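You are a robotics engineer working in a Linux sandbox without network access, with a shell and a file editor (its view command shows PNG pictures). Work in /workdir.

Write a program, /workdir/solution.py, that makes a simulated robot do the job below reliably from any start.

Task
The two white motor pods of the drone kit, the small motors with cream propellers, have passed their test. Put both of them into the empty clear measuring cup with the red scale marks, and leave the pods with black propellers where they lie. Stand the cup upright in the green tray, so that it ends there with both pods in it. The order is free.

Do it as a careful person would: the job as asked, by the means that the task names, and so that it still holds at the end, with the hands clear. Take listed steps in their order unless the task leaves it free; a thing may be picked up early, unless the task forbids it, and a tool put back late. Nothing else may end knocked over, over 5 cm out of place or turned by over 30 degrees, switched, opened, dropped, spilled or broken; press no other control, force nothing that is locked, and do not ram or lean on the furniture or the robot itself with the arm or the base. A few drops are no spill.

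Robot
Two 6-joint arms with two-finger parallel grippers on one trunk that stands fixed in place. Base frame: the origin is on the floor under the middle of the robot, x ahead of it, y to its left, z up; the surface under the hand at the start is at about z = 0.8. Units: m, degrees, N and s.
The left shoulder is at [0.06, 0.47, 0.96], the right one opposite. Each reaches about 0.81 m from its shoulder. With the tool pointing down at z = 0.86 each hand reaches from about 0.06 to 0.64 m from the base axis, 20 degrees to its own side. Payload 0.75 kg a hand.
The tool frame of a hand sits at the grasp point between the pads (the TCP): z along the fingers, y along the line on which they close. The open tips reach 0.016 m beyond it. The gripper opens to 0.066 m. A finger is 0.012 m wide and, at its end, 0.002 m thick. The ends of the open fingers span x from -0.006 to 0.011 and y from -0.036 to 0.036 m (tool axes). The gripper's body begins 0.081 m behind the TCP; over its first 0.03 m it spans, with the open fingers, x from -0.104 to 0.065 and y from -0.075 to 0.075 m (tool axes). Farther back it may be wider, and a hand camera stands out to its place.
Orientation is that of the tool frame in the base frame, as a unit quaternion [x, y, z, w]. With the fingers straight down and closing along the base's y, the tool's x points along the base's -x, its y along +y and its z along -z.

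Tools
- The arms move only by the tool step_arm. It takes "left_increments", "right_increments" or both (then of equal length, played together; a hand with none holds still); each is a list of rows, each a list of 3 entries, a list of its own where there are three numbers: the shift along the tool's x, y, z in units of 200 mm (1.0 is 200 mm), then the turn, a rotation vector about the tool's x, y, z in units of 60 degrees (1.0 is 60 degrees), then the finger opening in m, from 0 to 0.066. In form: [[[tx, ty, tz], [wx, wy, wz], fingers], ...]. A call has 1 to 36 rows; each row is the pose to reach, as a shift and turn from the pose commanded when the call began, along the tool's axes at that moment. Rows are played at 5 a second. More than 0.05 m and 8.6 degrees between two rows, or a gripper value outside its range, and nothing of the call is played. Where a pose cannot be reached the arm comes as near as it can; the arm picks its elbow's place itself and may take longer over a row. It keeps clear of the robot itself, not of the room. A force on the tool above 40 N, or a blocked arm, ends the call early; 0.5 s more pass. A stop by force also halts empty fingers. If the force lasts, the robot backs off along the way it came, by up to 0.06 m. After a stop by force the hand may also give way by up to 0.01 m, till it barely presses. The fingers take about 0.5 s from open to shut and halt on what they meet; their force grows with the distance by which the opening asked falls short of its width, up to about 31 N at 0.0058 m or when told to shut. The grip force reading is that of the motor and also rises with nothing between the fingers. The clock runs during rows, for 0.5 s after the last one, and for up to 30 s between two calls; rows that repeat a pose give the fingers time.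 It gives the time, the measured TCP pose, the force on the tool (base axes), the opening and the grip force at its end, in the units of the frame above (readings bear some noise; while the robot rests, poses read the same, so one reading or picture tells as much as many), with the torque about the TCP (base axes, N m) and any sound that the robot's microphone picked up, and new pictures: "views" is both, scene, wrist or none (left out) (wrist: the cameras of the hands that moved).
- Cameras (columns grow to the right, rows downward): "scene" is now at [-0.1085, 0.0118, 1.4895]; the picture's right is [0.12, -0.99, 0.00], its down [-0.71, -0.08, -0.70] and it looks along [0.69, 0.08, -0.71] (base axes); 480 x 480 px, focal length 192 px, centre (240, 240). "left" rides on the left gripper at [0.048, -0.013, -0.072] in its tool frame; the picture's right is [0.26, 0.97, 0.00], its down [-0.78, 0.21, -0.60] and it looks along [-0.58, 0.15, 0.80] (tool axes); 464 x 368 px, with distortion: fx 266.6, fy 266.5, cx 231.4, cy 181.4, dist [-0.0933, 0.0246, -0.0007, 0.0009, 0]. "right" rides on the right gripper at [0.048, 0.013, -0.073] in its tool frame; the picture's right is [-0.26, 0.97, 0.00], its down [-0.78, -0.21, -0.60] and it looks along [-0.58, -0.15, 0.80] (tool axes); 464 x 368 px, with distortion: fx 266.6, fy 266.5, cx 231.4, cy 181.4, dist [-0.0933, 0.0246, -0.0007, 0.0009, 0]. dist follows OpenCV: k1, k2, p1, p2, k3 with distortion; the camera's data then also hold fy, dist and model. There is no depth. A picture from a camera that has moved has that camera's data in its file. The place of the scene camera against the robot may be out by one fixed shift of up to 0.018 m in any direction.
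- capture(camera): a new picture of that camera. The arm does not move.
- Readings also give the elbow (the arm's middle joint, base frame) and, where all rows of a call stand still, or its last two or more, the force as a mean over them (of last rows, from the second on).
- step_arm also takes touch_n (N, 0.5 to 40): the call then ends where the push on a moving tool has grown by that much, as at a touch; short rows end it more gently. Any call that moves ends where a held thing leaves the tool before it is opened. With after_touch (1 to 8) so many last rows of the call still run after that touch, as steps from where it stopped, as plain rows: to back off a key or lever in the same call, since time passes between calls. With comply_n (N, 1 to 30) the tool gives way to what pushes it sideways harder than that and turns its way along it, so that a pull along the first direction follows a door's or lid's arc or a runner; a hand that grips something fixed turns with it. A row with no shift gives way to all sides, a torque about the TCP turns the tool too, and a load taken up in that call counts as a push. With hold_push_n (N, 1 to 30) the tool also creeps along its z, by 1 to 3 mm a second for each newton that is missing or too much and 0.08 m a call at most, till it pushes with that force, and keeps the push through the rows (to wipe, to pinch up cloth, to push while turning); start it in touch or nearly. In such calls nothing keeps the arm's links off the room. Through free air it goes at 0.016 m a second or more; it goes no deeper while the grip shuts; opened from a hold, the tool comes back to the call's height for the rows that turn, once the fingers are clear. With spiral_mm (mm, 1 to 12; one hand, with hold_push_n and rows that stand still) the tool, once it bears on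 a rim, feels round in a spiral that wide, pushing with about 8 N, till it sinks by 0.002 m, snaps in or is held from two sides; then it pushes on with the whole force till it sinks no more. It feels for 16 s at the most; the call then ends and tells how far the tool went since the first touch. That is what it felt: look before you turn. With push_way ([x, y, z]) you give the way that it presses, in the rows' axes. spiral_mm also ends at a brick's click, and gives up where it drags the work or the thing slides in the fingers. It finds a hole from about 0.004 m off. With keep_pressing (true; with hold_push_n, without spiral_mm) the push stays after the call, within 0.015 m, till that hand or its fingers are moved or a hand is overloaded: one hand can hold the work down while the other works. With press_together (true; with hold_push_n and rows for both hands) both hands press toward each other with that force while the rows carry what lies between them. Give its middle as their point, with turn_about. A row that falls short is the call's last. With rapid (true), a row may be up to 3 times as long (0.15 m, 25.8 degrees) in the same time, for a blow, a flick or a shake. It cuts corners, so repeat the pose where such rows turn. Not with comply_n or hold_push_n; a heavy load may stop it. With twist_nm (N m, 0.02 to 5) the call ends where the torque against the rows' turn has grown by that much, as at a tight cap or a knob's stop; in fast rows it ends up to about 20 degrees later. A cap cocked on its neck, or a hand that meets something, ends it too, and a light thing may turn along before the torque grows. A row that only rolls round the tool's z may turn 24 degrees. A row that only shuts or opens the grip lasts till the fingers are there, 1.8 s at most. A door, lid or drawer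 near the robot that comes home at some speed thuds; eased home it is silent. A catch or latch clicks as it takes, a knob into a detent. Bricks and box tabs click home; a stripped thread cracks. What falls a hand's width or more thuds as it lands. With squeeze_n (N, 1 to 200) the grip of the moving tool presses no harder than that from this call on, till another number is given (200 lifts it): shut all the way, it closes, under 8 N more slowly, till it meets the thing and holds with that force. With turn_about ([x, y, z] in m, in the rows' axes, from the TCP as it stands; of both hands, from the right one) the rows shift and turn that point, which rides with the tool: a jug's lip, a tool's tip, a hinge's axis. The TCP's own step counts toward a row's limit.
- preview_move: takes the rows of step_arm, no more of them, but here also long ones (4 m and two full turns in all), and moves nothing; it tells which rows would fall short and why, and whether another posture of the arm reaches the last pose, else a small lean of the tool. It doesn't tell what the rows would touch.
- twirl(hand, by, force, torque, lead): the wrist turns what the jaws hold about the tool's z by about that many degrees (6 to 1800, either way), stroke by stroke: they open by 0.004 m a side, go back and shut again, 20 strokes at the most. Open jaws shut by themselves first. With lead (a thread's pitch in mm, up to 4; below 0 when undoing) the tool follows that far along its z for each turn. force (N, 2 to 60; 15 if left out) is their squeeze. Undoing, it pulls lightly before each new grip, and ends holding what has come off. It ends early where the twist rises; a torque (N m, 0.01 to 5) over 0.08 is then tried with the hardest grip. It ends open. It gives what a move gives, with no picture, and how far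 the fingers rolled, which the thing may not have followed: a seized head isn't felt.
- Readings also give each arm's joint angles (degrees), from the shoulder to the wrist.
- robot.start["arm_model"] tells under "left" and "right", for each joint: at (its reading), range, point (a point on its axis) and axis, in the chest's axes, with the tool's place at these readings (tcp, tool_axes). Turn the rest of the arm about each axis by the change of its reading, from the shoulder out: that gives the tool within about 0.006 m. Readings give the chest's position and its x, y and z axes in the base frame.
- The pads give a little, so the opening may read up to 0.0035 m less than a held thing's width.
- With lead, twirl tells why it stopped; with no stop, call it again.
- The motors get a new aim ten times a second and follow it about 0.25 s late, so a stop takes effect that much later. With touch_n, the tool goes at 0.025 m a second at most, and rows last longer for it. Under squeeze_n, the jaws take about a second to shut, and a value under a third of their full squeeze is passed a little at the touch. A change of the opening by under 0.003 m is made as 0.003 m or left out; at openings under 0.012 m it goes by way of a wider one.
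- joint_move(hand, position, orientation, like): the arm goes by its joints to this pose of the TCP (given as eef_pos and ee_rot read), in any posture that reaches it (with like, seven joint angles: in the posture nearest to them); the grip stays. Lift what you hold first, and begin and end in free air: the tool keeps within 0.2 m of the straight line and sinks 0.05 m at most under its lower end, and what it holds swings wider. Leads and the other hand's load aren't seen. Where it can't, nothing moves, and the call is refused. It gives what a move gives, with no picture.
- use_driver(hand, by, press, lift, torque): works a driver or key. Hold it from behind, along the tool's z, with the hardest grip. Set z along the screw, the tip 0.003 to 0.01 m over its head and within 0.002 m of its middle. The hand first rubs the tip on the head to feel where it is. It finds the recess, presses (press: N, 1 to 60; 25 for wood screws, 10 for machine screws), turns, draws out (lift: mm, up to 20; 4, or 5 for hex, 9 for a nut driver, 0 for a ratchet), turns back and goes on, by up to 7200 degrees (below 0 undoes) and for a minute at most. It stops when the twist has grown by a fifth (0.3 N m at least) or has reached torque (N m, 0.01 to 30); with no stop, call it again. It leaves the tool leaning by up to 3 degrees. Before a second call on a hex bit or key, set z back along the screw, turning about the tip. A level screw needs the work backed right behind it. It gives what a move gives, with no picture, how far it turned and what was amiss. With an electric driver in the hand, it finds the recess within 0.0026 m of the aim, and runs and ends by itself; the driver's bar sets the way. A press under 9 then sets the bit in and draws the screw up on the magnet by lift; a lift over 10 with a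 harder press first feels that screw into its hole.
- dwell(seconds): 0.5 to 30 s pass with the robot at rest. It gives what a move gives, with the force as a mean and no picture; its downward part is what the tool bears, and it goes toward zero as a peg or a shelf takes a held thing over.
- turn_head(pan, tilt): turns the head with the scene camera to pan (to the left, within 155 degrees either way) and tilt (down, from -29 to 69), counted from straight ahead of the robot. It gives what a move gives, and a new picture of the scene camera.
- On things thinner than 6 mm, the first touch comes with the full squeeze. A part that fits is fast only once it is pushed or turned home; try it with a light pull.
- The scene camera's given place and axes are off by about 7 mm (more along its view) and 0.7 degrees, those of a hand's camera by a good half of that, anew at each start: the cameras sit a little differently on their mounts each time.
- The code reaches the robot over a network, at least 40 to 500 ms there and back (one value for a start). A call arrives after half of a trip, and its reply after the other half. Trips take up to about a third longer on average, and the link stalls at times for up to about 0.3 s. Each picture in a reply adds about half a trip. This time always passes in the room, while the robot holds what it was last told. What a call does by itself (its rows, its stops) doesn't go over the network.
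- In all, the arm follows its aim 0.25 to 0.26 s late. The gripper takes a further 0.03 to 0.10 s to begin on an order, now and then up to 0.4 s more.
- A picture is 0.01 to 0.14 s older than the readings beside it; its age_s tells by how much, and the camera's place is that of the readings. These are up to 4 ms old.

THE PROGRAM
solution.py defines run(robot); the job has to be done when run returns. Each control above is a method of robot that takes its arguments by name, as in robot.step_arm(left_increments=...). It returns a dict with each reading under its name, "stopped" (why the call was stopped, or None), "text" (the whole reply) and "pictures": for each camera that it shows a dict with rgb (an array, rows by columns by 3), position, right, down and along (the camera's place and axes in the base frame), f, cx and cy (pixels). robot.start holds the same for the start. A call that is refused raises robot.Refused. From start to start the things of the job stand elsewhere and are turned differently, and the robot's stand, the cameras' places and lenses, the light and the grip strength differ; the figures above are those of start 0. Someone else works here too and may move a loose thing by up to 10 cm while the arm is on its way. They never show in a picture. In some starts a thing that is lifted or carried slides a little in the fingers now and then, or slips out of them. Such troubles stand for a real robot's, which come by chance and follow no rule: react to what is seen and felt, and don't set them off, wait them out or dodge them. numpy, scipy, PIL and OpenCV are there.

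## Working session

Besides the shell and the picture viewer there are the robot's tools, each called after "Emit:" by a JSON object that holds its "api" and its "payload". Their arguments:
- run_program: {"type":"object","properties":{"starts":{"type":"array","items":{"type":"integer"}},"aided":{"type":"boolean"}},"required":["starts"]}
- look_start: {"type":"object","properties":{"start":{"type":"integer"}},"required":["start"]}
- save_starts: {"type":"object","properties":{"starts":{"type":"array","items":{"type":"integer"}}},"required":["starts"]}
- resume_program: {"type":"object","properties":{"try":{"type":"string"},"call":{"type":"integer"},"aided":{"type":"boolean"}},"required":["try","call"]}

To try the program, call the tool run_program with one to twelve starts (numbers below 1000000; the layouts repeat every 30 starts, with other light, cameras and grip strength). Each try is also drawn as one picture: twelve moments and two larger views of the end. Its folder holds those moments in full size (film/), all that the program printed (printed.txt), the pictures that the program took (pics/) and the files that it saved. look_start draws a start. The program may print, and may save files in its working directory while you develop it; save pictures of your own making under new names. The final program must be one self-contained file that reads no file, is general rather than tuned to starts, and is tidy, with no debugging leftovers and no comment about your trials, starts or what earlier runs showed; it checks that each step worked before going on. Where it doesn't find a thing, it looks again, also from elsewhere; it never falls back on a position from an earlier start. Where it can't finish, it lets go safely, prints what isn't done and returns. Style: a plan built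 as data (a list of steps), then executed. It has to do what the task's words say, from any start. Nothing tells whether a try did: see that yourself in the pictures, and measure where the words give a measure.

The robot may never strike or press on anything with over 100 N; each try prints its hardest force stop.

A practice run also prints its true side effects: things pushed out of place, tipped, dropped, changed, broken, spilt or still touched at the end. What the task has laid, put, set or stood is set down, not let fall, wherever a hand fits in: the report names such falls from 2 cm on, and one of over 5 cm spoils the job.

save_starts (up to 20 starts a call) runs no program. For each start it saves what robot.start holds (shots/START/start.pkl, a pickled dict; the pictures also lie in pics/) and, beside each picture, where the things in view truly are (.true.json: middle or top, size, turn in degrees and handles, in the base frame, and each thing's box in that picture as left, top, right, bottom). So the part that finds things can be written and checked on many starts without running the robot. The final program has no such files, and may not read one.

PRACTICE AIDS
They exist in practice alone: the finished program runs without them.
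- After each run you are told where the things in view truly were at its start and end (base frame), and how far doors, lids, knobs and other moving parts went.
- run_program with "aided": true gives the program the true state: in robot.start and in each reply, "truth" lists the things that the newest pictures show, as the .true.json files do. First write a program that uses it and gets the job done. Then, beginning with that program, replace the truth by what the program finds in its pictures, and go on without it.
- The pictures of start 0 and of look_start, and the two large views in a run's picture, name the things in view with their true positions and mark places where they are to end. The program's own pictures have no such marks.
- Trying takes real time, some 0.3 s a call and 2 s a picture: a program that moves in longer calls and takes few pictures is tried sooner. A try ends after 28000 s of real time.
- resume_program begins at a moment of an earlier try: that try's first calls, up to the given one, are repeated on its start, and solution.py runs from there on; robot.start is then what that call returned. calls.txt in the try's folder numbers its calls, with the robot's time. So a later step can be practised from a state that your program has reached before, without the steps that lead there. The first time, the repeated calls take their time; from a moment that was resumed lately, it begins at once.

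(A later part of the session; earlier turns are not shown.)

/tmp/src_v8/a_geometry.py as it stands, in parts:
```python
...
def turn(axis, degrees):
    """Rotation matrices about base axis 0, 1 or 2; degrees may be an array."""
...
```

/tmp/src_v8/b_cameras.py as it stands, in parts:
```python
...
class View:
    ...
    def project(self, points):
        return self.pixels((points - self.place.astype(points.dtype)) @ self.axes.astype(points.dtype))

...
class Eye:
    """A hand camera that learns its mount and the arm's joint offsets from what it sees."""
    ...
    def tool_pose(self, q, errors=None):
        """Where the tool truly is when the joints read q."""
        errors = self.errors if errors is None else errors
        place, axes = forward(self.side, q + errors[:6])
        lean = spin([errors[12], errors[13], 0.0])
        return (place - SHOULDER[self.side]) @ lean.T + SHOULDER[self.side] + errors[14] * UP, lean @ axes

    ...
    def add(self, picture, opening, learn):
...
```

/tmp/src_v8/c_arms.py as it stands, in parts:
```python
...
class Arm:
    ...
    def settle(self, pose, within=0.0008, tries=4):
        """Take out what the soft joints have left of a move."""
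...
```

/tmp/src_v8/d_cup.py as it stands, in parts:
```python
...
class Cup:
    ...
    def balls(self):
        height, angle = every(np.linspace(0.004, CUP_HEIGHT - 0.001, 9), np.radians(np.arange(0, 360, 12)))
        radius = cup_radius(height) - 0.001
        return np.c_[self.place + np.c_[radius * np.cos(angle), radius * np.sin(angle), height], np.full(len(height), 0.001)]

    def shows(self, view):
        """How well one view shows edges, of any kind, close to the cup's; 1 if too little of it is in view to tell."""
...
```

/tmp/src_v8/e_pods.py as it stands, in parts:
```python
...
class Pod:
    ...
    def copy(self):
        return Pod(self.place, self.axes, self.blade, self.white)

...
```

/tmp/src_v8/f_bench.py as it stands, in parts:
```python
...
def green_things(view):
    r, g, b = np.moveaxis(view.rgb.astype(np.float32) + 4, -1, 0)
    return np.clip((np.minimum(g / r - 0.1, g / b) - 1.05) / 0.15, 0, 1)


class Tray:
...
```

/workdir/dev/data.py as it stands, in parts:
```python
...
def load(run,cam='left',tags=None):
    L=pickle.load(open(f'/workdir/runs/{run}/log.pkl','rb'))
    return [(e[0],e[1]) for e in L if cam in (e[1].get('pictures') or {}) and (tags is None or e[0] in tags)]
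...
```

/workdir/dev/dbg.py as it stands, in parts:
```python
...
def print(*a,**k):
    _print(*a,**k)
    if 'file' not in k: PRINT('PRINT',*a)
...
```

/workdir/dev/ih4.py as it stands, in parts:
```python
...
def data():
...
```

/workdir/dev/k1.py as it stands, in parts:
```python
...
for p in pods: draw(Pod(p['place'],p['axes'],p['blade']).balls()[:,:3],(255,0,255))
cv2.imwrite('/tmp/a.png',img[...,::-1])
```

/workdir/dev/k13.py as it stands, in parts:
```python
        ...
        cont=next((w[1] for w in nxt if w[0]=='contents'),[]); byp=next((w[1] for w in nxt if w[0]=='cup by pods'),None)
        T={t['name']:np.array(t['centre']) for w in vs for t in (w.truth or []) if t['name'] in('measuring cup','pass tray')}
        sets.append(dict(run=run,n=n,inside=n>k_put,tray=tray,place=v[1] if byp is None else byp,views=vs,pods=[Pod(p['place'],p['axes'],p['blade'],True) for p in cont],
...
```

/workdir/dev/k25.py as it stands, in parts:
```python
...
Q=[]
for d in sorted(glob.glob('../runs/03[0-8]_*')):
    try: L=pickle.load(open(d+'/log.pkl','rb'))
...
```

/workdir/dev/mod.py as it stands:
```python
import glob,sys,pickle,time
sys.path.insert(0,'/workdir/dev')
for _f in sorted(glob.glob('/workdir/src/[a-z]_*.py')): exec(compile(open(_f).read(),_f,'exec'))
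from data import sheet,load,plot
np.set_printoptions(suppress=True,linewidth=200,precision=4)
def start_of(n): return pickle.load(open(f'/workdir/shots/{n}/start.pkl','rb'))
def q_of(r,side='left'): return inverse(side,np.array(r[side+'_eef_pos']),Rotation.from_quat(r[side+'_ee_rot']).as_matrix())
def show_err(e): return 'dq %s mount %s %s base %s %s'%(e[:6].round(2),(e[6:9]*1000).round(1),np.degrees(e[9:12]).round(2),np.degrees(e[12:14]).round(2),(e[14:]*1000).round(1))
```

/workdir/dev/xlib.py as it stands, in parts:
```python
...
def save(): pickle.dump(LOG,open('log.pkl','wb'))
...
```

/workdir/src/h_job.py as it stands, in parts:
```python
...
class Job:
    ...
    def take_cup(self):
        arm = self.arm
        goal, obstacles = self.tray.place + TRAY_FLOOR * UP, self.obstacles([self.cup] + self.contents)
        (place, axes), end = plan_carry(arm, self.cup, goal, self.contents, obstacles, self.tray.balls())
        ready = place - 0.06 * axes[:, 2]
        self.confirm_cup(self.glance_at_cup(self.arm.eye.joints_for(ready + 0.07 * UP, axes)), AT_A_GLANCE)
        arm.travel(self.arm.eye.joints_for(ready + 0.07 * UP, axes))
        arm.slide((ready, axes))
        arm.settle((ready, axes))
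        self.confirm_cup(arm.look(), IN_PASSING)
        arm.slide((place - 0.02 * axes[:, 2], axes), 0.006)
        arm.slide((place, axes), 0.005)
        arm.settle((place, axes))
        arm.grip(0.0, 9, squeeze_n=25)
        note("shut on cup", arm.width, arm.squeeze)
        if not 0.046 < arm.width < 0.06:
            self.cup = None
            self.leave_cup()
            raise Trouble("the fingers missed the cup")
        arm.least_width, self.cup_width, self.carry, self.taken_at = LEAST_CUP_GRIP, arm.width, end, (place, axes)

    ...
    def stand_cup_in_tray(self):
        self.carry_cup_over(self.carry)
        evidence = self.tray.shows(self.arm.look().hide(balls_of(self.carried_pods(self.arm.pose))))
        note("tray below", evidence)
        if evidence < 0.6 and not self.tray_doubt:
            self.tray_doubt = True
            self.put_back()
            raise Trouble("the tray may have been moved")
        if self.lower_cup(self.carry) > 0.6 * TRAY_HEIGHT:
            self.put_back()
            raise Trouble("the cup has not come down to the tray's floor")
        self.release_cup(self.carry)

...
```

```bash
cd /workdir/dev; cat > k29.py <<'E'
from mod import *
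D=pickle.load(open('../runs/040_start92/data.pkl','rb'))
for ramp,a0,q0,A,q,ok in D[2:62]:
    print(ramp,len(A),'daim',(A[-1]-a0).round(2),'dq',(q-q0).round(2),'q-aim',(q-A[-1]).round(2)) 
E
python k29.py | sed 's/  */ /g'
```

```text
0.7 12 daim [ -0.04 -0.16 11.75 -3.33 -10.84 6.05] dq [ -0.28 -0.33 12.66 -3.24 -12.08 6.02] q-aim [-0. 1.11 -0.32 0.47 0.38 -0.29]
0.7 4 daim [ 0.38 0. 0.14 -0.11 1.25 0. ] dq [ 0.33 0.08 0.26 -0.67 0.85 0.35] q-aim [-0.06 1.19 -0.21 -0.09 -0.02 0.06]
0.7 6 daim [-0.21 -1.8 -0.59 0.64 -0.75 -0.13] dq [-0.02 -0.12 -0.14 0.58 -0.21 -0.02] q-aim [ 0.14 2.87 0.25 -0.15 0.52 0.16]
0.7 4 daim [-0.08 0. 0.52 -0.22 0. -0.26] dq [-0.06 0.03 -0.14 0.16 0.02 -0.76] q-aim [ 0.16 2.9 -0.41 0.24 0.54 -0.34]
0.7 10 daim [-0.81 5.43 -3.83 0.54 -0.66 -0.37] dq [-0.73 3.07 -2.56 0.08 -0.8 0.13] q-aim [ 0.24 0.54 0.86 -0.22 0.4 0.15]
0.7 6 daim [-0.34 1.85 -1.81 0.21 0. -0.63] dq [-0.39 1.58 -1.26 -0.05 -0.53 -0.05] q-aim [ 0.19 0.27 1.4 -0.49 -0.13 0.73]
0.7 4 daim [ 0. 0.31 -0.52 0.22 0.44 -0.53] dq [-0.16 0.46 -0.89 0.76 0.31 -1.14] q-aim [ 0.03 0.42 1.03 0.05 -0.26 0.11]
0.7 7 daim [ 0.3 -2.61 1.65 -0.63 0.15 0.89] dq [ 0.18 0.01 0.37 -0.7 0.45 0.81] q-aim [-0.1 3.05 -0.24 -0.02 0.04 0.03]
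0.7 5 daim [ 0. -0.07 -1.46 0.25 -0.65 -0.5 ] dq [ 0.06 -0.18 -0.87 0.17 -0.18 -0.15] q-aim [-0.03 2.94 0.35 -0.1 0.51 0.38]
9.0 5 daim [ 1.07 -5.39 -5.35 2.66 11.36 -4.63] dq [ 0.83 -5.04 -5.31 2.67 10.65 -4.71] q-aim [-0.27 3.29 0.39 -0.09 -0.2 0.3 ]
9.0 9 daim [ 0.14 2.99 11.36 -3.25 -10.64 5.89] dq [ 0.27 0.25 10.93 -3.05 -10.13 5.51] q-aim [-0.14 0.55 -0.04 0.11 0.3 -0.08]
9.0 4 daim [-0.43 -2.82 -0.68 -0.07 0.66 0. ] dq [-0.1 -0.72 0.27 -0.26 0.37 0.33] q-aim [ 0.19 2.65 0.91 -0.08 0.02 0.25]
9.0 4 daim [ 0. 2.69 -0.4 0.18 -0.51 -0.34] dq [-0.2 0.21 -0.12 0.53 -0.54 -0.52] q-aim [-0.01 0.17 1.2 0.28 -0.02 0.07]
9.0 4 daim [ 0.36 0.28 -0.31 -0.04 0.36 0.38] dq [ 0.19 0.35 -0.26 -0.28 0.11 0.43] q-aim [-0.18 0.24 1.25 0.04 -0.27 0.11]
9.0 8 daim [-1.13 3.63 -3.41 0.11 -0.71 -0.9 ] dq [-0.71 3.78 -3.68 0.25 -0.26 -0.86] q-aim [0.24 0.39 0.98 0.18 0.18 0.16]
9.0 5 daim [-0.32 1.28 -1.16 0.18 -0.25 -0.34] dq [-0.2 1.35 -1.36 -0.06 0.08 -0.2 ] q-aim [ 0.36 0.46 0.78 -0.06 0.51 0.3 ]
9.0 4 daim [-0.1 -2.47 1.11 0.2 -0.28 -0.12] dq [-0.26 -0.06 0.21 0.24 -0.36 -0.38] q-aim [ 0.2 2.88 -0.12 -0.02 0.44 0.04]
9.0 4 daim [0.51 0. 0. 0. 0. 0.19] dq [ 0.12 -0.2 0.44 -0.12 -0.19 0.14] q-aim [-0.19 2.68 0.32 -0.14 0.24 -0.01]
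9.0 4 daim [ 0. 2.4 -0.92 0. 0.66 0.07] dq [ 0.09 -0.01 0.05 0.23 0.12 0.08] q-aim [-0.1 0.27 1.28 0.09 -0.29 -0. ]
0.3 14 daim [ 1.07 -7.89 -6.29 2.54 10.98 -4.57] dq [ 1.39 -5.52 -6.18 2.09 10.87 -3.78] q-aim [ 0.22 2.64 1.39 -0.36 -0.4 0.79]
0.3 15 daim [ -0.41 3. 11.9 -3.1 -10.85 5.59] dq [ -0.49 0.47 11.32 -2.7 -10.73 4.94] q-aim [ 0.14 0.12 0.82 0.03 -0.28 0.13]
0.3 5 daim [ 0.08 0.14 -1.46 0. 0.82 -0.65] dq [ 0.04 0.28 -1.06 0.02 0.94 -0.47] q-aim [ 0.1 0.26 1.22 0.05 -0.15 0.31]
0.3 12 daim [ 0. -2.52 0.8 0. -0.24 0.54] dq [-0.04 -0.05 -0.17 0.1 0.18 -0.17] q-aim [ 0.06 2.73 0.24 0.15 0.27 -0.4 ]
0.3 4 daim [ 0.03 -0.05 0.25 -0.01 -0.32 0.4 ] dq [-0.02 -0.16 0.14 0.08 -0.13 0.59] q-aim [ 0.01 2.62 0.14 0.24 0.46 -0.21]
0.3 15 daim [-0.83 6.12 -4.25 0.66 -0.86 -1.39] dq [-0.77 4.23 -3.97 0.61 -0.66 -1.44] q-aim [ 0.07 0.73 0.41 0.18 0.66 -0.26]
0.3 5 daim [-0.2 1. -0.69 -0.31 -0.35 0.3 ] dq [-0.1 0.28 0.07 -0.5 -1.5 0.67] q-aim [ 0.17 -0. 1.17 -0. -0.49 0.12]
0.3 4 daim [-0.07 0.51 -0.48 0.11 0.81 -0.1 ] dq [-0.1 0.75 -0.26 0.12 0.83 -0.03] q-aim [ 0.14 0.23 1.38 0.01 -0.47 0.18]
0.3 12 daim [ 0. -2.59 -0.26 0.06 0.22 -0.25] dq [-0.01 -0.04 -0.97 0.22 0.65 -0.45] q-aim [ 0.13 2.79 0.68 0.17 -0.03 -0.02]
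0.3 5 daim [ 0. -0.05 1.15 -0.01 -0.15 0.07] dq [-0.01 -0.09 0.74 -0.19 -0.08 -0.04] q-aim [ 0.12 2.75 0.27 -0.01 0.03 -0.13]
0.7 6 daim [ -4.13 -11.9 5.31 4.55 5.84 -3.76] dq [ -3.98 -12.03 4.89 4.62 5.79 -3.51] q-aim [ 0.27 2.62 -0.14 0.06 -0.02 0.12]
0.7 10 daim [-0.09 3.91 9.3 -3.11 -9.81 5.21] dq [-0.13 1.35 9.96 -3.11 -9.7 5.27] q-aim [0.23 0.06 0.53 0.07 0.08 0.17]
0.7 4 daim [ 0. 0.08 -0.87 -0.05 -0.09 -0.19] dq [-0. 0.46 -0.67 -0.16 0.17 0.01] q-aim [ 0.22 0.44 0.72 -0.05 0.35 0.37]
0.7 7 daim [ 0. -2.52 0.4 -0.02 -0.23 -0.22] dq [-0.1 -0.24 -0.02 -0.02 -0.34 -0.29] q-aim [ 0.12 2.72 0.31 -0.05 0.23 0.31]
0.7 4 daim [ 0.2 -0.1 0.08 0.1 0.33 0. ] dq [ 0.01 -0.03 0.1 -0.14 0.02 0.09] q-aim [-0.07 2.79 0.32 -0.28 -0.07 0.39]
0.7 11 daim [-0.91 5.79 -3.11 0.38 -1.28 -0.44] dq [-0.69 3.25 -2.19 0.55 -1.15 -0.43] q-aim [ 0.15 0.25 1.24 -0.11 0.05 0.4 ]
0.7 5 daim [-0.18 1.4 -1.49 0. -0.09 -0.27] dq [-0.16 1.46 -1.6 0.02 0.01 -0.08] q-aim [ 0.17 0.3 1.13 -0.09 0.16 0.59]
0.7 4 daim [ 0. 0. 0. -0.12 -0.1 -0.17] dq [-0.04 0.05 -0.14 0.01 -0.18 -0.5 ] q-aim [0.13 0.35 0.98 0.03 0.09 0.26]
0.7 7 daim [ 0. -2.57 0.81 -0.05 0.21 0.43] dq [-0.16 -0.14 0.23 0.01 -0.09 -0.25] q-aim [-0.03 2.78 0.4 0.08 -0.22 -0.43]
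0.7 7 daim [ 0.21 2.55 -0.81 -0.05 0.12 0.44] dq [-0.03 0.26 -0.4 0.27 0.11 0.52] q-aim [-0.27 0.48 0.81 0.4 -0.23 -0.35]
0.3 13 daim [ 1.13 -8.7 -4.94 3.2 11.04 -5.1 ] dq [ 1.15 -6.82 -4.31 2.89 10.67 -4.54] q-aim [-0.25 2.36 1.44 0.08 -0.6 0.22]
0.3 16 daim [ 0. 3.79 9.47 -3.72 -10.04 5.77] dq [ 0.25 1.49 8.58 -4. -9.24 6.02] q-aim [-0. 0.06 0.55 -0.19 0.2 0.47]
0.3 6 daim [-0.39 0.29 -0.95 0.3 -0.08 -0.58] dq [-0.29 0.45 -0.72 0.63 -0.11 -0.99] q-aim [0.1 0.22 0.77 0.15 0.18 0.06]
0.3 11 daim [ 0.41 -2.3 0.82 0.12 0. -0.07] dq [ 0.21 0.02 -0.02 0.04 0.1 -0.08] q-aim [-0.11 2.53 -0.06 0.07 0.28 0.05]
0.3 4 daim [-0.36 -0.08 0.46 -0.12 0. 0.21] dq [-0.1 -0.03 0.86 -0.18 -0.5 0.11] q-aim [ 0.15 2.59 0.34 0.01 -0.21 -0.05]
0.3 15 daim [-0.74 5.77 -3.52 0.04 -0.68 -0.44] dq [-0.77 3.66 -3.18 0.38 -0.05 -0.77] q-aim [ 0.12 0.48 0.68 0.35 0.42 -0.38]
0.3 6 daim [-0.23 1.09 -0.93 0.24 -0.73 -0.08] dq [-0.22 0.65 -0.49 -0.08 -1.05 0.22] q-aim [ 0.13 0.03 1.12 0.04 0.1 -0.07]
0.3 6 daim [ 0. 0.32 -0.32 0. 0.83 0.05] dq [ 0. 0.61 -0.27 -0.28 0.35 0.47] q-aim [ 0.13 0.33 1.17 -0.25 -0.38 0.35]
0.3 11 daim [ 0. -2.54 -0.11 -0.29 -0.66 0.22] dq [-0.1 -0.3 -0.56 0.25 0.13 -0.13] q-aim [0.03 2.57 0.72 0.29 0.42 0. ]
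0.3 11 daim [ 0.26 2.37 0.86 0. -0.22 -0.23] dq [ 0.14 0.32 0.12 -0.08 -0.48 -0.25] q-aim [-0.08 0.52 -0.02 0.22 0.16 -0.02]
9.0 6 daim [ 0.91 -8.51 -5.72 3.01 11.78 -4.49] dq [ 0.81 -6.97 -3.83 2.7 10.96 -3.94] q-aim [-0.19 2.07 1.87 -0.09 -0.66 0.53]
9.0 9 daim [ 0.04 3.56 9.75 -2.99 -10.33 4.81] dq [ 0.33 1.62 8.22 -3.07 -9.07 4.55] q-aim [ 0.09 0.13 0.34 -0.17 0.61 0.27]
9.0 4 daim [-0.27 0.26 -1.62 0.05 -0.32 0. ] dq [-0.04 0.48 -1.04 0.04 -0.45 -0.15] q-aim [ 0.32 0.35 0.92 -0.18 0.48 0.12]
9.0 4 daim [-0.15 -1.96 1.38 0.13 0. -0. ] dq [-0.15 0.01 0.39 0.13 -0.04 0.09] q-aim [ 0.32 2.31 -0.07 -0.18 0.44 0.22]
9.0 4 daim [ 0. -0.13 0.28 0. 1.13 0.05] dq [-0.14 -0.07 0.82 0.12 0.43 -0.08] q-aim [ 0.17 2.37 0.47 -0.06 -0.27 0.09]
9.0 8 daim [-0.73 5.42 -3.76 0.17 -2.09 -0.64] dq [-0.81 3.24 -2.73 -0.01 -1.93 -0.27] q-aim [ 0.1 0.18 1.51 -0.25 -0.12 0.46]
9.0 5 daim [ 0. 1.42 -1.44 0.17 0.53 -0.23] dq [-0.01 1.26 -1.42 0.11 0.32 -0.17] q-aim [ 0.09 0.03 1.53 -0.3 -0.33 0.52]
9.0 4 daim [ 0. 0.15 -0.09 0.06 0. -0.05] dq [-0.01 0.27 -0.2 -0.02 0.08 -0.01] q-aim [ 0.08 0.14 1.42 -0.38 -0.25 0.57]
9.0 4 daim [ 0. -2.37 1.13 0.07 -0.34 -0.05] dq [ 0.04 0.07 -0.01 0.61 0.01 -0.52] q-aim [0.12 2.58 0.28 0.16 0.1 0.09]
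9.0 4 daim [-0.08 -0.12 0.08 -0.23 -0.08 0.43] dq [-0.03 -0.19 0.44 -0.26 -0.26 0.08] q-aim [ 0.17 2.51 0.64 0.13 -0.08 -0.27]
0.7 9 daim [ 6.26 2.68 -17.65 0.77 16.35 -5.23] dq [ 6.31 0.54 -17.05 0.41 16.25 -4.05] q-aim [ 0.22 0.36 1.24 -0.22 -0.17 0.92]
```

```bash
cd /workdir/dev; cat > k30.py <<'E'
from mod import *
R=[x for d in sorted(glob.glob('../runs/039_*')+glob.glob('../runs/040_*')) for x in pickle.load(open(d+'/settle.pkl','rb')) if x[1][2]>41]
for g in (0,1):
  N=np.array([np.linalg.norm(r[2][g,:4,:3],axis=-1) for r in R]); print('goal',g,len(N),np.percentile(N,[50,90,97],axis=0).round(1).tolist())
  for w,grow in ((.8,0),(1.2,.3),(1.5,.3),(1.5,.5),(2,.3),(2.5,.3)):
    tol=w+grow*np.arange(4); ok=N<tol; ok[:,-1]=True; k=ok.argmax(1); fin=N[np.arange(len(N)),k]; exc=np.array([n[:j+1].max() for n,j in zip(N,k)])
    print('  ',w,grow,'tries',k.mean().round(2),'final',np.percentile(fin,[50,90,97]).round(1),'excursion',np.percentile(exc,[50,90,97]).round(1))
E
python k30.py
```

```text
goal 0 163 [[2.7, 2.3, 2.1, 1.8], [6.4, 5.3, 4.5, 4.3], [11.3, 7.6, 6.9, 8.3]]
   0.8 0 tries 2.67 final [1.5 4.1 8.3] excursion [ 3.8  8.2 12.1]
   1.2 0.3 tries 1.97 final [1.3 3.1 6.3] excursion [ 3.5  7.7 12.1]
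   1.5 0.3 tries 1.69 final [1.4 2.7 6.3] excursion [ 3.4  7.7 12.1]
   1.5 0.5 tries 1.56 final [1.4 2.5 6.3] excursion [ 3.4  7.7 12.1]
   2 0.3 tries 1.16 final [1.6 2.4 5.5] excursion [ 3.   7.6 12.1]
   2.5 0.3 tries 0.93 final [1.7 2.5 3. ] excursion [ 2.9  7.4 11.9]
goal 1 163 [[1.2, 1.5, 1.7, 1.5], [2.9, 3.6, 3.5, 3.7], [5.7, 5.3, 5.2, 5.5]]
   0.8 0 tries 1.92 final [0.8 3.5 5.2] excursion [1.9 5.  7.1]
   1.2 0.3 tries 1.02 final [1.  2.1 5. ] excursion [1.3 4.2 7.1]
   1.5 0.3 tries 0.74 final [1.  1.8 3.8] excursion [1.2 4.1 7.1]
   1.5 0.5 tries 0.66 final [1.1 1.9 2.8] excursion [1.2 4.  7.1]
   2 0.3 tries 0.45 final [1.1 2.  2.4] excursion [1.2 3.8 7.1]
   2.5 0.3 tries 0.25 final [1.2 2.2 2.5] excursion [1.2 3.1 6.6]
```

```bash
cd /workdir/dev; cat rp.py; sed -n 1,110p ../src/b_cameras.py; cat ../src/d_cup.py | sed -n 1,60p
```

```text
from mod import *
import os,lay
def replay(run,cal=(3,8,16),fresh=False):
    f=f'/tmp/rp_{run}.pkl'
    if os.path.exists(f) and not fresh:
        E=pickle.load(open(f,'rb')); return E
    L=pickle.load(open(f'../runs/{run}/log.pkl','rb')); n=int(run.split('start')[1])
    st=pickle.load(open(f'../runs/{run}/start.pkl','rb')) if os.path.exists(f'../runs/{run}/start.pkl') else start_of(n)
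    E=Eye('left',st); w=.066
    for e in L:
        w=e[1].get('left_grip_width',w)
        if e[0]=='capture':
            v=E.add(e[1]["pictures"]["left"],w,True); v.truth=e[1].get('truth')
            if len(E.views)-1 in cal: E.calibrate()
    E.calibrate(); pickle.dump(E,open(f,'wb')); return E
def views_of(run):
    """All left views of a full run, by call number, with the run's last calibration."""
    f=f'/tmp/vw_{run}.pkl'
    if os.path.exists(f): return pickle.load(open(f,'rb'))
    L=pickle.load(open(f'../runs/{run}/log.pkl','rb')); st=pickle.load(open(f'../runs/{run}/start.pkl','rb')); E=Eye('left',st); w=.066; V={}
    saved=pickle.load(open(f'../runs/{run}/eye.pkl','rb')) if os.path.exists(f'../runs/{run}/eye.pkl') else None
    if saved: E.errors=saved['errors']
    for i,e in enumerate(L):
        w=e[1].get('left_grip_width',w)
        if e[0]=='capture' and 'left' in e[1]['pictures']:
            p=e[1]['pictures']['left']; learn=not saved and w>.064 and p['along'][2]<-.5 and len(E.keys)<45
            v=V[i+1]=E.add(p,w,learn=learn); v.truth=e[1].get('truth')
            if learn and len(E.keys) in (4,9,20): E.calibrate()
            if saved and i+1 in saved['poses']: v.place,v.axes=saved['poses'][i+1]
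    if not saved: E.calibrate()
    E.pairs=E.keys=[]
    for v in V.values(): v.marks=None
    pickle.dump((E,V),open(f,'wb')); return E,V
def span(V,a,b): return [v for k,v in V.items() if a<=k<=b]


# ---------------------------------------------------------------- cameras

def camera_axes(picture):
    u, _, vt = np.linalg.svd(np.stack([picture["right"], picture["down"], picture["along"]], 1))
    return u @ vt


class View:
    """One picture with its lens and its best known pose."""

    def __init__(self, picture):
        self.rgb = np.ascontiguousarray(picture["rgb"][..., :3]).astype(np.uint8)
        self.focal = np.array([picture["f"], picture.get("fy", picture["f"])], float)
        self.centre = np.array([picture["cx"], picture["cy"]], float)
        self.dist = np.array(picture.get("dist", np.zeros(5)), float)
        self.place, self.axes = np.array(picture["position"], float), camera_axes(picture)
        self.free = np.ones(self.rgb.shape[:2], np.uint8)

    def pixels(self, local):
        depth = np.maximum(local[..., 2], 2e-3)
        x, y = local[..., 0] / depth, local[..., 1] / depth
        k1, k2, p1, p2 = self.dist[:4].tolist()
        r2 = np.minimum(x * x + y * y, 2.2)
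        gain = 1 + r2 * (k1 + r2 * k2)
        (fx, fy), (cx, cy), gain = self.focal.tolist(), self.centre.tolist(), gain + 2 * (p1 * y + p2 * x)
        return np.stack([(x * gain + p2 * r2) * fx + cx, (y * gain + p1 * r2) * fy + cy], -1)

    def project(self, points):
        return self.pixels((points - self.place.astype(points.dtype)) @ self.axes.astype(points.dtype))

    def local_rays(self, uv):
        lens = np.array([[self.focal[0], 0, self.centre[0]], [0, self.focal[1], self.centre[1]], [0, 0, 1]])
        flat = cv2.undistortPointsIter(np.asarray(uv, float).reshape(-1, 1, 2), lens, self.dist, None, None,
                                       (3, 20, 1e-9)).reshape(-1, 2)
        return np.c_[flat, np.ones(len(flat))]

    def on_plane(self, uv, height=TABLE):
        rays = self.local_rays(uv) @ self.axes.T
        return self.place + rays * ((self.place[2] - height) / np.maximum(-rays[:, 2:], 1e-3))

    def sees(self, uv):
        """Whether these pixels are in the picture and not hidden by the fingers."""
        rows, columns = self.free.shape
        u, v = np.rint(uv[..., 0]).astype(int), np.rint(uv[..., 1]).astype(int)
        inside = (u >= 1) & (v >= 1) & (u < columns - 1) & (v < rows - 1)
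        return inside & (self.free[np.clip(v, 0, rows - 1), np.clip(u, 0, columns - 1)] > 0)

    def cover(self, balls, margin):
        """A mask of the pixels behind these balls (x, y, z, radius)."""
        mask = np.zeros(self.free.shape, np.uint8)
        sizes = (balls[:, 3] + margin) * self.focal[0] / np.linalg.norm(balls[:, :3] - self.place, axis=1)
        for (u, v), size in zip(self.project(balls[:, :3]), sizes):
            cv2.circle(mask, (round(u), round(v)), round(size + 0.5), 1, -1)
        return mask

    def hide(self, balls):
        self.free &= 1 - self.cover(balls, 0.003)
        return self


def sample(image, uv):
    """Bilinear lookup at any array of pixels."""
    flat = np.asarray(uv, np.float32).reshape(-1, 2)
    padded = np.zeros((-(-len(flat) // 1024) * 1024, 2), np.float32)
    padded[:len(flat)] = flat
    out = cv2.remap(image, padded.reshape(-1, 1024, 2), None, cv2.INTER_LINEAR, borderMode=cv2.BORDER_REPLICATE)
    return out.reshape((-1,) + image.shape[2:])[:len(flat)].reshape(uv.shape[:-1] + image.shape[2:])


def table_grid(middle, half, step, height=TABLE):
    g = np.arange(-half, half + step / 2, step)
    x, y = np.meshgrid(middle[0] - g, middle[1] - g, indexing="ij")
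    return np.stack([x, y, np.full_like(x, height)], -1)


def table_features(view):
    """Small marks on the table, described as seen from straight above."""
    rise = view.place[2] - TABLE
    step = float(np.clip(rise / 270, 0.0006, 0.0012))
    ahead = view.axes[:2, 2] / max(-view.axes[2, 2], 0.7)
    grid = table_grid(view.place[:2] + 0.5 * rise * ahead, min(1.5 * rise, 0.42), step)
    uv = view.project(grid)
    offset = grid - view.place
    distance = np.linalg.norm(offset, axis=-1)
    usable = view.sees(uv) & (rise > 0.45 * distance) & (offset @ view.axes[:, 2] > 0.3 * distance)
    flat = cv2.remap(view.rgb, uv.astype(np.float32), None, cv2.INTER_CUBIC, borderMode=cv2.BORDER_REPLICATE)
    grey = cv2.cvtColor(flat, cv2.COLOR_RGB2GRAY)
    sift = cv2.SIFT_create(nfeatures=1800, contrastThreshold=0.01)
    found = sift.detect(grey, cv2.erode(usable.astype(np.uint8), np.ones((11, 11))))
    found = list({(round(k.pt[0]), round(k.pt[1])): k for k in found if k.size < 14}.values())
    if len(found) < 10:
        return None
    for k in found:
        k.angle = 0
    found, looks = sift.compute(grey, found)
    at = np.array([k.pt for k in found]) - 0.25
    spots = grid[0, 0] - step * np.c_[at[:, 1], at[:, 0], np.zeros(len(at))]
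    around = sample(cv2.medianBlur(flat, 11), at).astype(float)
    on_mat = around[:, 2] > 1.05 * around[:, :2].max(1)
    return view.local_rays(view.project(spots)), looks, on_mat


class Eye:
    """A hand camera that learns its mount and the arm's joint offsets from what it sees."""

    SPREAD = np.r_[0.01, 0.7, 0.7, 3.0, 3.0, 3.0, [0.003] * 3, np.radians([0.3] * 3), np.radians([0.3] * 2), 0.002]
    WOBBLE = np.r_[[0.0004] * 3, np.radians([0.08] * 3)]



# ---------------------------------------------------------------- the cup

CUP_HEIGHT, CUP_FOOT, CUP_RIM, CUP_WALL = 0.08, 0.0238, 0.029, 0.001


def cup_radius(height):
    return CUP_FOOT + (CUP_RIM - CUP_FOOT) * height / CUP_HEIGHT


class Cup:
    """The upright cup: the middle of its foot, and how well it showed there."""

    def __init__(self, place, score):
        self.place, self.score = place, score

    def balls(self):
        height, angle = every(np.linspace(0.004, CUP_HEIGHT - 0.001, 9), np.radians(np.arange(0, 360, 12)))
        radius = cup_radius(height) - 0.001
        return np.c_[self.place + np.c_[radius * np.cos(angle), radius * np.sin(angle), height], np.full(len(height), 0.001)]

    def shows(self, view):
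        """How well one view shows edges, of any kind, close to the cup's; 1 if too little of it is in view to tell."""
        spots = table_grid(self.place, 0.003, 0.0004)[..., :2].reshape(-1, 2)
        step, seen = Outline(view, spots, self.place[2], 0.0).near_edges(96, 0.074)
        stretches = (faint(step, 0.05, 0.9) * seen).reshape(len(spots), -1, 24).mean(2)
        share = np.abs(stretches).mean(1) / np.maximum(seen.mean(1), 0.1)
        return float(share.max()) if seen.mean(1).min() > 0.1 else 1.0


@lru_cache(16)
def bright_and_red(view):
    """Two measures of each pixel, on a log scale: its brightest channel and its red one."""
    rgb = view.rgb.astype(np.float32)
    return cv2.GaussianBlur(np.log(np.dstack([rgb.max(-1), rgb[..., 0]]) + 10), (0, 0), 0.7)


def faint(contrast, least, most):
    """Near 1 for the contrast that a clear wall makes, near 0 for much less or much more."""
    return np.tanh(contrast / least) / (1 + (contrast / most) ** 4)


class Outline:
    """The edges that cups at these spots would have in a view: their contrast, and where they are in sight."""

    def __init__(self, view, spots, floor, reach):
        self.view, self.spots, self.floor = view, spots, floor
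        to_camera, rise = view.place[:2] - spots, view.place[2] - floor
        apart = np.linalg.norm(to_camera, axis=1)[:, None]
        self.facing = np.arctan2(to_camera[:, 1:], to_camera[:, :1])
        self.graze = np.arccos(np.minimum(cup_radius(rise) / np.maximum(apart, 1e-6), 1.0))
        self.margin = np.maximum(reach, 1.3 * np.hypot(apart, rise - 0.04) / view.focal[0])

    def across(self, height, angle, margins):
        """Tones at so many margins outside the wall, and whether all of them are in sight."""
        radius = cup_radius(height) + np.multiply.outer(margins, self.margin)
        x, y = self.spots[:, :1] + radius * np.cos(angle), self.spots[:, 1:] + radius * np.sin(angle)
        uv = self.view.project(np.stack([x, y, self.floor + height + 0 * x], -1))
        return sample(bright_and_red(self.view), uv), self.view.sees(uv).all(0)
```

```bash
cd /workdir/dev; cat > k31.py <<'E'
from mod import *
from PIL import Image
out=[]
for d in sorted(glob.glob('../runs/03[0-8]_*')):
    try: S=pickle.load(open(d+'/eye.pkl','rb')); L=pickle.load(open(d+'/log.pkl','rb')); st=pickle.load(open(d+'/start.pkl','rb'))
    except Exception as e: continue
    tray=None
    for n,v in S.get('notes',[]):
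        if v[0]=='tray': tray=Tray(v[1],v[2],v[3])
        if v[0]=='shut on cup': w=v[1]
        if v[0]=='tray below' and L[n-1][0]=='capture' and 'left' in L[n-1][1]['pictures']:
            E=Eye('left',st); E.errors=S['errors']; p=L[n-1][1]['pictures']['left']; view=E.add(p,w,False); view.place,view.axes=S['poses'][n]
            T=[t['centre'] for e in L for t in e[1].get('truth',[]) if t['name']=='pass tray']
            view.marks=None; out.append((d[-13:],view,tray,v[1],E.tool_pose(q_of(L[n-2][1]))))
pickle.dump(out,open('/tmp/trays.pkl','wb')); print([(o[0],round(o[3],2)) for o in out])
lo=sorted(out,key=lambda o:o[3])[:12]; ims=[]
for nm,v,t,e,_ in lo:
    im=v.rgb.copy(); g=green_things(v)>.3; im[g]=(im[g]*.5+[0,127,0]).astype(np.uint8); im[v.free==0]//=3
    for u in v.project(t.balls()[:,:3]): cv2.circle(im,(int(u[0]),int(u[1])),2,(255,0,255),-1)
    cv2.putText(im,'%s %.2f'%(nm,e),(5,20),0,.6,(255,255,0),2); ims.append(im)
Image.fromarray(np.vstack([np.hstack(ims[i:i+4]) for i in (0,4,8)])).save('/tmp/a.png')
E
python k31.py
```

```text
Traceback (most recent call last):
  File "/workdir/dev/k31.py", line 12, in <module>
    E=Eye('left',st); E.errors=S['errors']; p=L[n-1][1]['pictures']['left']; view=E.add(p,w,False); view.place,view.axes=S['poses'][n]
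                                                                                                                         ~~~~~~~~~~^^^
KeyError: 62
```

View /tmp/a.png

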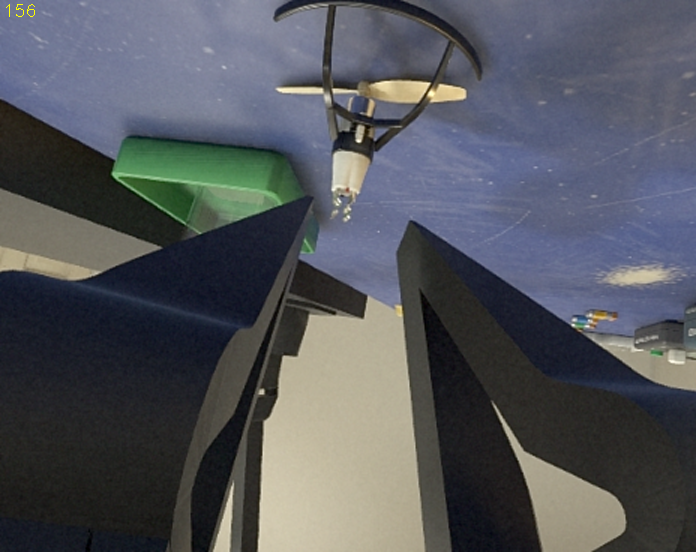

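```bash
cd /workdir/dev; sed -i "s/; view.place,view.axes=S\['poses'\]\[n\]//" k31.py; python k31.py
```

```text
[('ns/030_start0', np.float64(0.83)), ('s/030_start18', np.float64(0.0)), ('s/030_start18', np.float64(0.63)), ('ns/030_start2', np.float64(0.95)), ('ns/030_start3', np.float64(0.87)), ('ns/030_start4', np.float64(0.26)), ('ns/030_start4', np.float64(0.84)), ('ns/030_start5', np.float64(0.14)), ('ns/030_start5', np.float64(0.77)), ('s/031_start70', np.float64(0.86)), ('s/031_start72', np.float64(0.62)), ('s/031_start73', np.float64(0.74)), ('s/031_start74', np.float64(0.78)), ('s/031_start75', np.float64(0.87)), ('s/031_start76', np.float64(0.55)), ('s/031_start76', np.float64(0.62)), ('s/031_start88', np.float64(0.83)), ('s/032_start63', np.float64(0.89)), ('s/032_start64', np.float64(1.0)), ('s/032_start69', np.float64(0.57)), ('s/032_start69', np.float64(0.62)), ('s/032_start71', np.float64(0.75)), ('s/032_start75', np.float64(0.86)), ('s/032_start85', np.float64(0.99)), ('s/032_start88', np.float64(0.81)), ('s/033_start60', np.float64(0.77)), ('s/033_start61', np.float64(0.6)), ('s/033_start61', np.float64(0.53)), ('s/033_start62', np.float64(0.64)), ('s/033_start65', np.float64(0.39)), ('s/033_start65', np.float64(0.39)), ('s/033_start66', np.float64(0.56)), ('s/033_start66', np.float64(0.55)), ('s/033_start67', 1.0), ('s/033_start68', np.float64(0.81)), ('/038_start107', np.float64(0.99)), ('/038_start108', np.float64(0.81)), ('/038_start109', np.float64(0.59)), ('/038_start109', np.float64(0.59)), ('/038_start110', np.float64(0.71)), ('/038_start111', np.float64(1.0)), ('/038_start112', np.float64(0.55)), ('/038_start112', np.float64(0.56)), ('/038_start113', 1.0)]
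```

View /tmp/a.png

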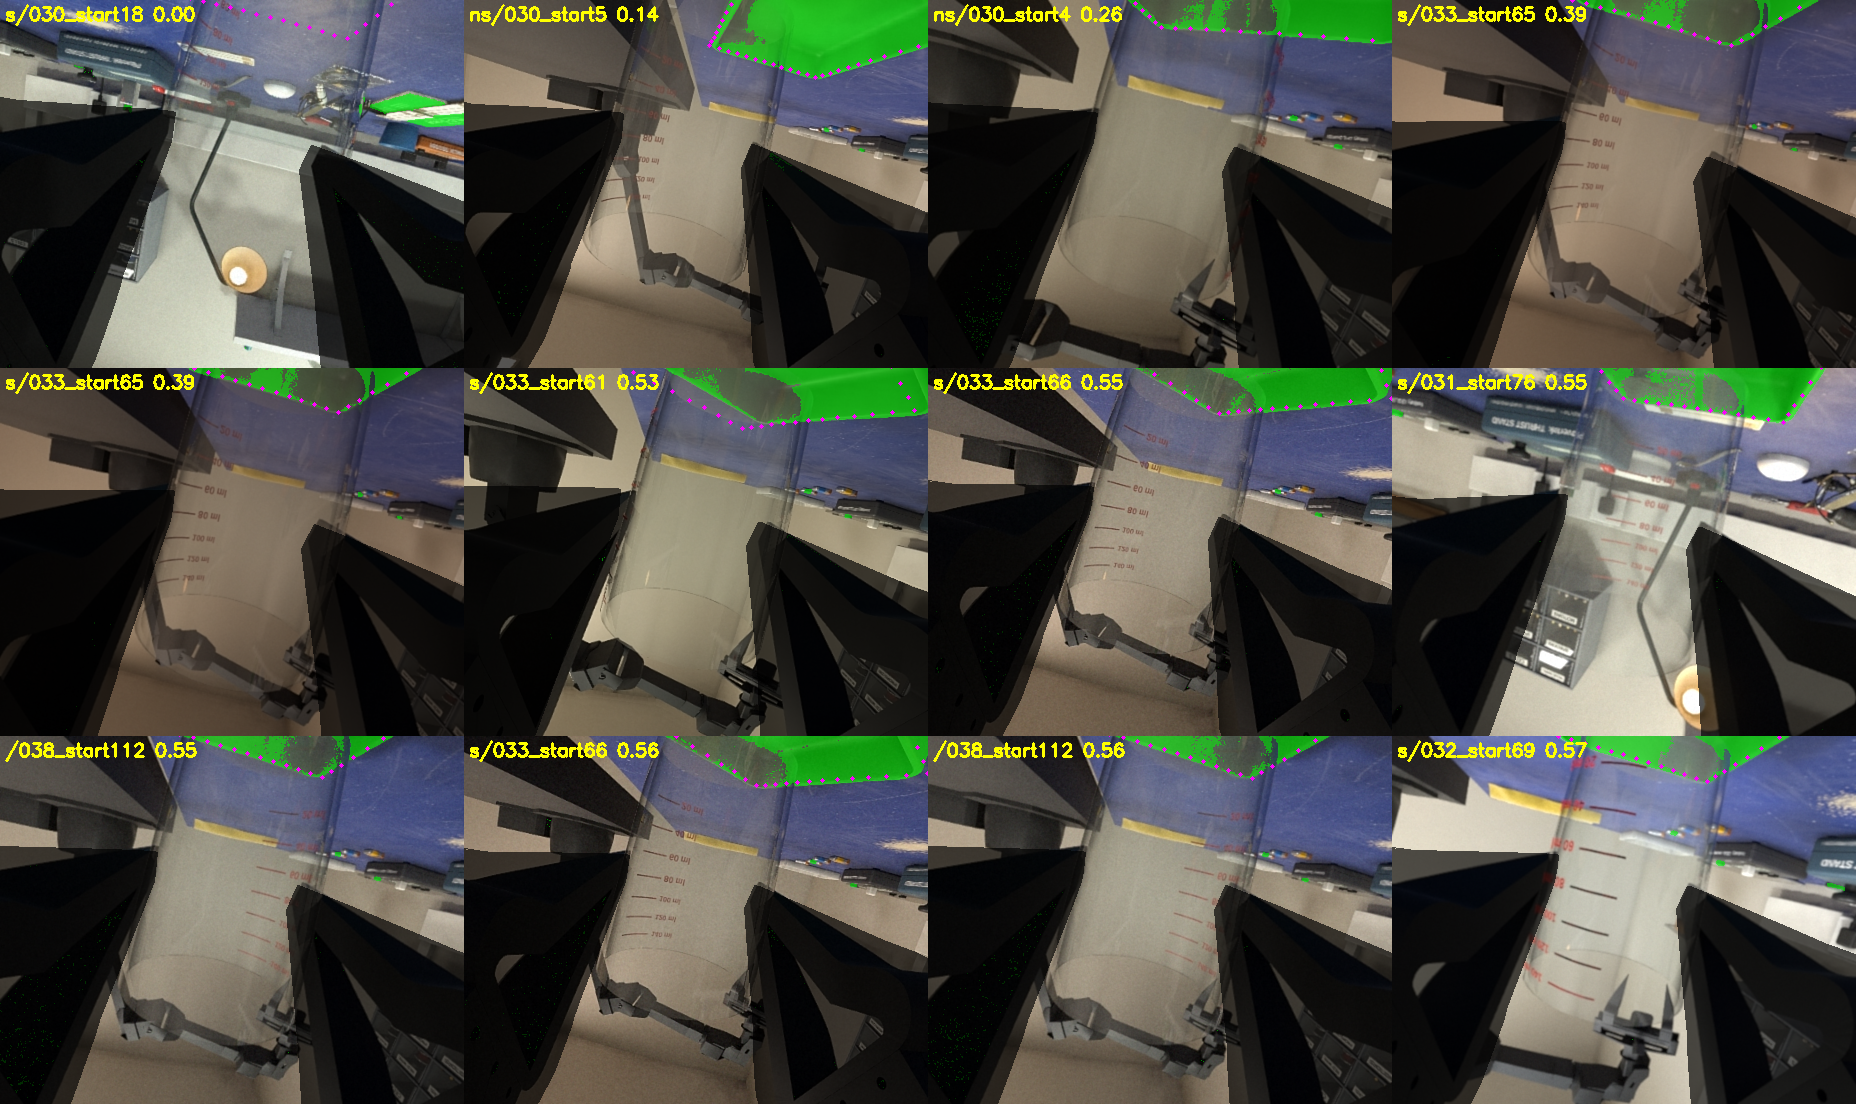

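```bash
cd /workdir/dev; cat > k32.py <<'E'
from mod import *
O=[o for o in pickle.load(open('/tmp/trays.pkl','rb')) if o[3]>.3 and o[3]!=1.0]
def mk(lim):
    def f(view):
        r,g,b=np.moveaxis(cv2.GaussianBlur(view.rgb.astype(np.float32),(0,0),1.5)+4,-1,0)
        return (np.minimum(g/r-.1,g/b)>lim).astype(np.float32)
    return f
g0=green_things
for lim in (None,1.08,1.05,1.02,1.0,.98):
    green_things=g0 if lim is None else mk(lim)
    e=np.array([t.shows(v) for _,v,t,_,_ in O]); print(lim,'true',np.sort(e)[:8].round(2))
    for s in (.015,.025,.04):
        x=np.array([Tray(t.place+s*turn(2,a)[:,0],t.yaw,1).shows(v) for _,v,t,_,_ in O for a in range(0,360,45)])
        print('    shift',s,'caught@.35/.5/.6/.7',[(x<k).mean().round(2) for k in (.35,.5,.6,.7)])
E
python k32.py | sed 's/np.float64//g'
```

```text
None true [0.   0.37 0.4  0.4  0.4  0.54 0.55 0.55]
    shift 0.015 caught@.35/.5/.6/.7 [(0.12), (0.44), (0.64), (0.79)]
    shift 0.025 caught@.35/.5/.6/.7 [(0.48), (0.79), (0.91), (0.97)]
    shift 0.04 caught@.35/.5/.6/.7 [(0.82), (0.96), (0.98), (0.99)]
1.08 true [0.   0.37 0.4  0.4  0.4  0.54 0.55 0.55]
    shift 0.015 caught@.35/.5/.6/.7 [(0.12), (0.44), (0.64), (0.79)]
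    shift 0.025 caught@.35/.5/.6/.7 [(0.48), (0.79), (0.91), (0.97)]
    shift 0.04 caught@.35/.5/.6/.7 [(0.82), (0.96), (0.98), (0.99)]
1.05 true [0.   0.37 0.4  0.4  0.4  0.54 0.55 0.55]
    shift 0.015 caught@.35/.5/.6/.7 [(0.12), (0.44), (0.64), (0.79)]
    shift 0.025 caught@.35/.5/.6/.7 [(0.48), (0.79), (0.91), (0.97)]
    shift 0.04 caught@.35/.5/.6/.7 [(0.82), (0.96), (0.98), (0.99)]
1.02 true [0.   0.37 0.4  0.4  0.4  0.54 0.55 0.55]
    shift 0.015 caught@.35/.5/.6/.7 [(0.12), (0.44), (0.64), (0.79)]
    shift 0.025 caught@.35/.5/.6/.7 [(0.48), (0.79), (0.91), (0.97)]
    shift 0.04 caught@.35/.5/.6/.7 [(0.82), (0.96), (0.98), (0.99)]
1.0 true [0.   0.37 0.4  0.4  0.4  0.54 0.55 0.55]
    shift 0.015 caught@.35/.5/.6/.7 [(0.12), (0.44), (0.64), (0.79)]
    shift 0.025 caught@.35/.5/.6/.7 [(0.48), (0.79), (0.91), (0.97)]
    shift 0.04 caught@.35/.5/.6/.7 [(0.82), (0.96), (0.98), (0.99)]
0.98 true [0.   0.37 0.4  0.4  0.4  0.54 0.55 0.55]
    shift 0.015 caught@.35/.5/.6/.7 [(0.12), (0.44), (0.64), (0.79)]
    shift 0.025 caught@.35/.5/.6/.7 [(0.48), (0.79), (0.91), (0.97)]
    shift 0.04 caught@.35/.5/.6/.7 [(0.82), (0.96), (0.98), (0.99)]
```

```bash
cd /workdir/dev; sed -i 's/^    green_things=g0 if/    mod.green_things=g0 if/; s/^from mod import \*/from mod import *; import mod/' k32.py; python k32.py | sed 's/np.float64//g'
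```

```text
None true [0.   0.37 0.4  0.4  0.4  0.54 0.55 0.55]
    shift 0.015 caught@.35/.5/.6/.7 [(0.12), (0.44), (0.64), (0.79)]
    shift 0.025 caught@.35/.5/.6/.7 [(0.48), (0.79), (0.91), (0.97)]
    shift 0.04 caught@.35/.5/.6/.7 [(0.82), (0.96), (0.98), (0.99)]
1.08 true [0.   0.43 0.45 0.46 0.46 0.58 0.58 0.59]
    shift 0.015 caught@.35/.5/.6/.7 [(0.1), (0.32), (0.56), (0.74)]
    shift 0.025 caught@.35/.5/.6/.7 [(0.4), (0.75), (0.88), (0.96)]
    shift 0.04 caught@.35/.5/.6/.7 [(0.8), (0.96), (0.98), (0.99)]
1.05 true [0.   0.51 0.53 0.61 0.62 0.7  0.71 0.71]
    shift 0.015 caught@.35/.5/.6/.7 [(0.05), (0.18), (0.35), (0.61)]
    shift 0.025 caught@.35/.5/.6/.7 [(0.28), (0.65), (0.86), (0.95)]
    shift 0.04 caught@.35/.5/.6/.7 [(0.74), (0.96), (0.97), (0.99)]
1.02 true [0.   0.6  0.6  0.76 0.77 0.79 0.8  0.81]
    shift 0.015 caught@.35/.5/.6/.7 [(0.03), (0.08), (0.23), (0.48)]
    shift 0.025 caught@.35/.5/.6/.7 [(0.22), (0.56), (0.83), (0.94)]
    shift 0.04 caught@.35/.5/.6/.7 [(0.72), (0.94), (0.98), (1.0)]
1.0 true [0.   0.63 0.65 0.81 0.82 0.85 0.86 0.86]
    shift 0.015 caught@.35/.5/.6/.7 [(0.03), (0.07), (0.2), (0.4)]
    shift 0.025 caught@.35/.5/.6/.7 [(0.22), (0.5), (0.82), (0.94)]
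    shift 0.04 caught@.35/.5/.6/.7 [(0.69), (0.94), (0.98), (1.0)]
0.98 true [0.   0.66 0.68 0.83 0.89 0.9  0.9  0.9 ]
    shift 0.015 caught@.35/.5/.6/.7 [(0.03), (0.06), (0.13), (0.33)]
    shift 0.025 caught@.35/.5/.6/.7 [(0.2), (0.46), (0.8), (0.94)]
    shift 0.04 caught@.35/.5/.6/.7 [(0.67), (0.94), (0.98), (1.0)]
```

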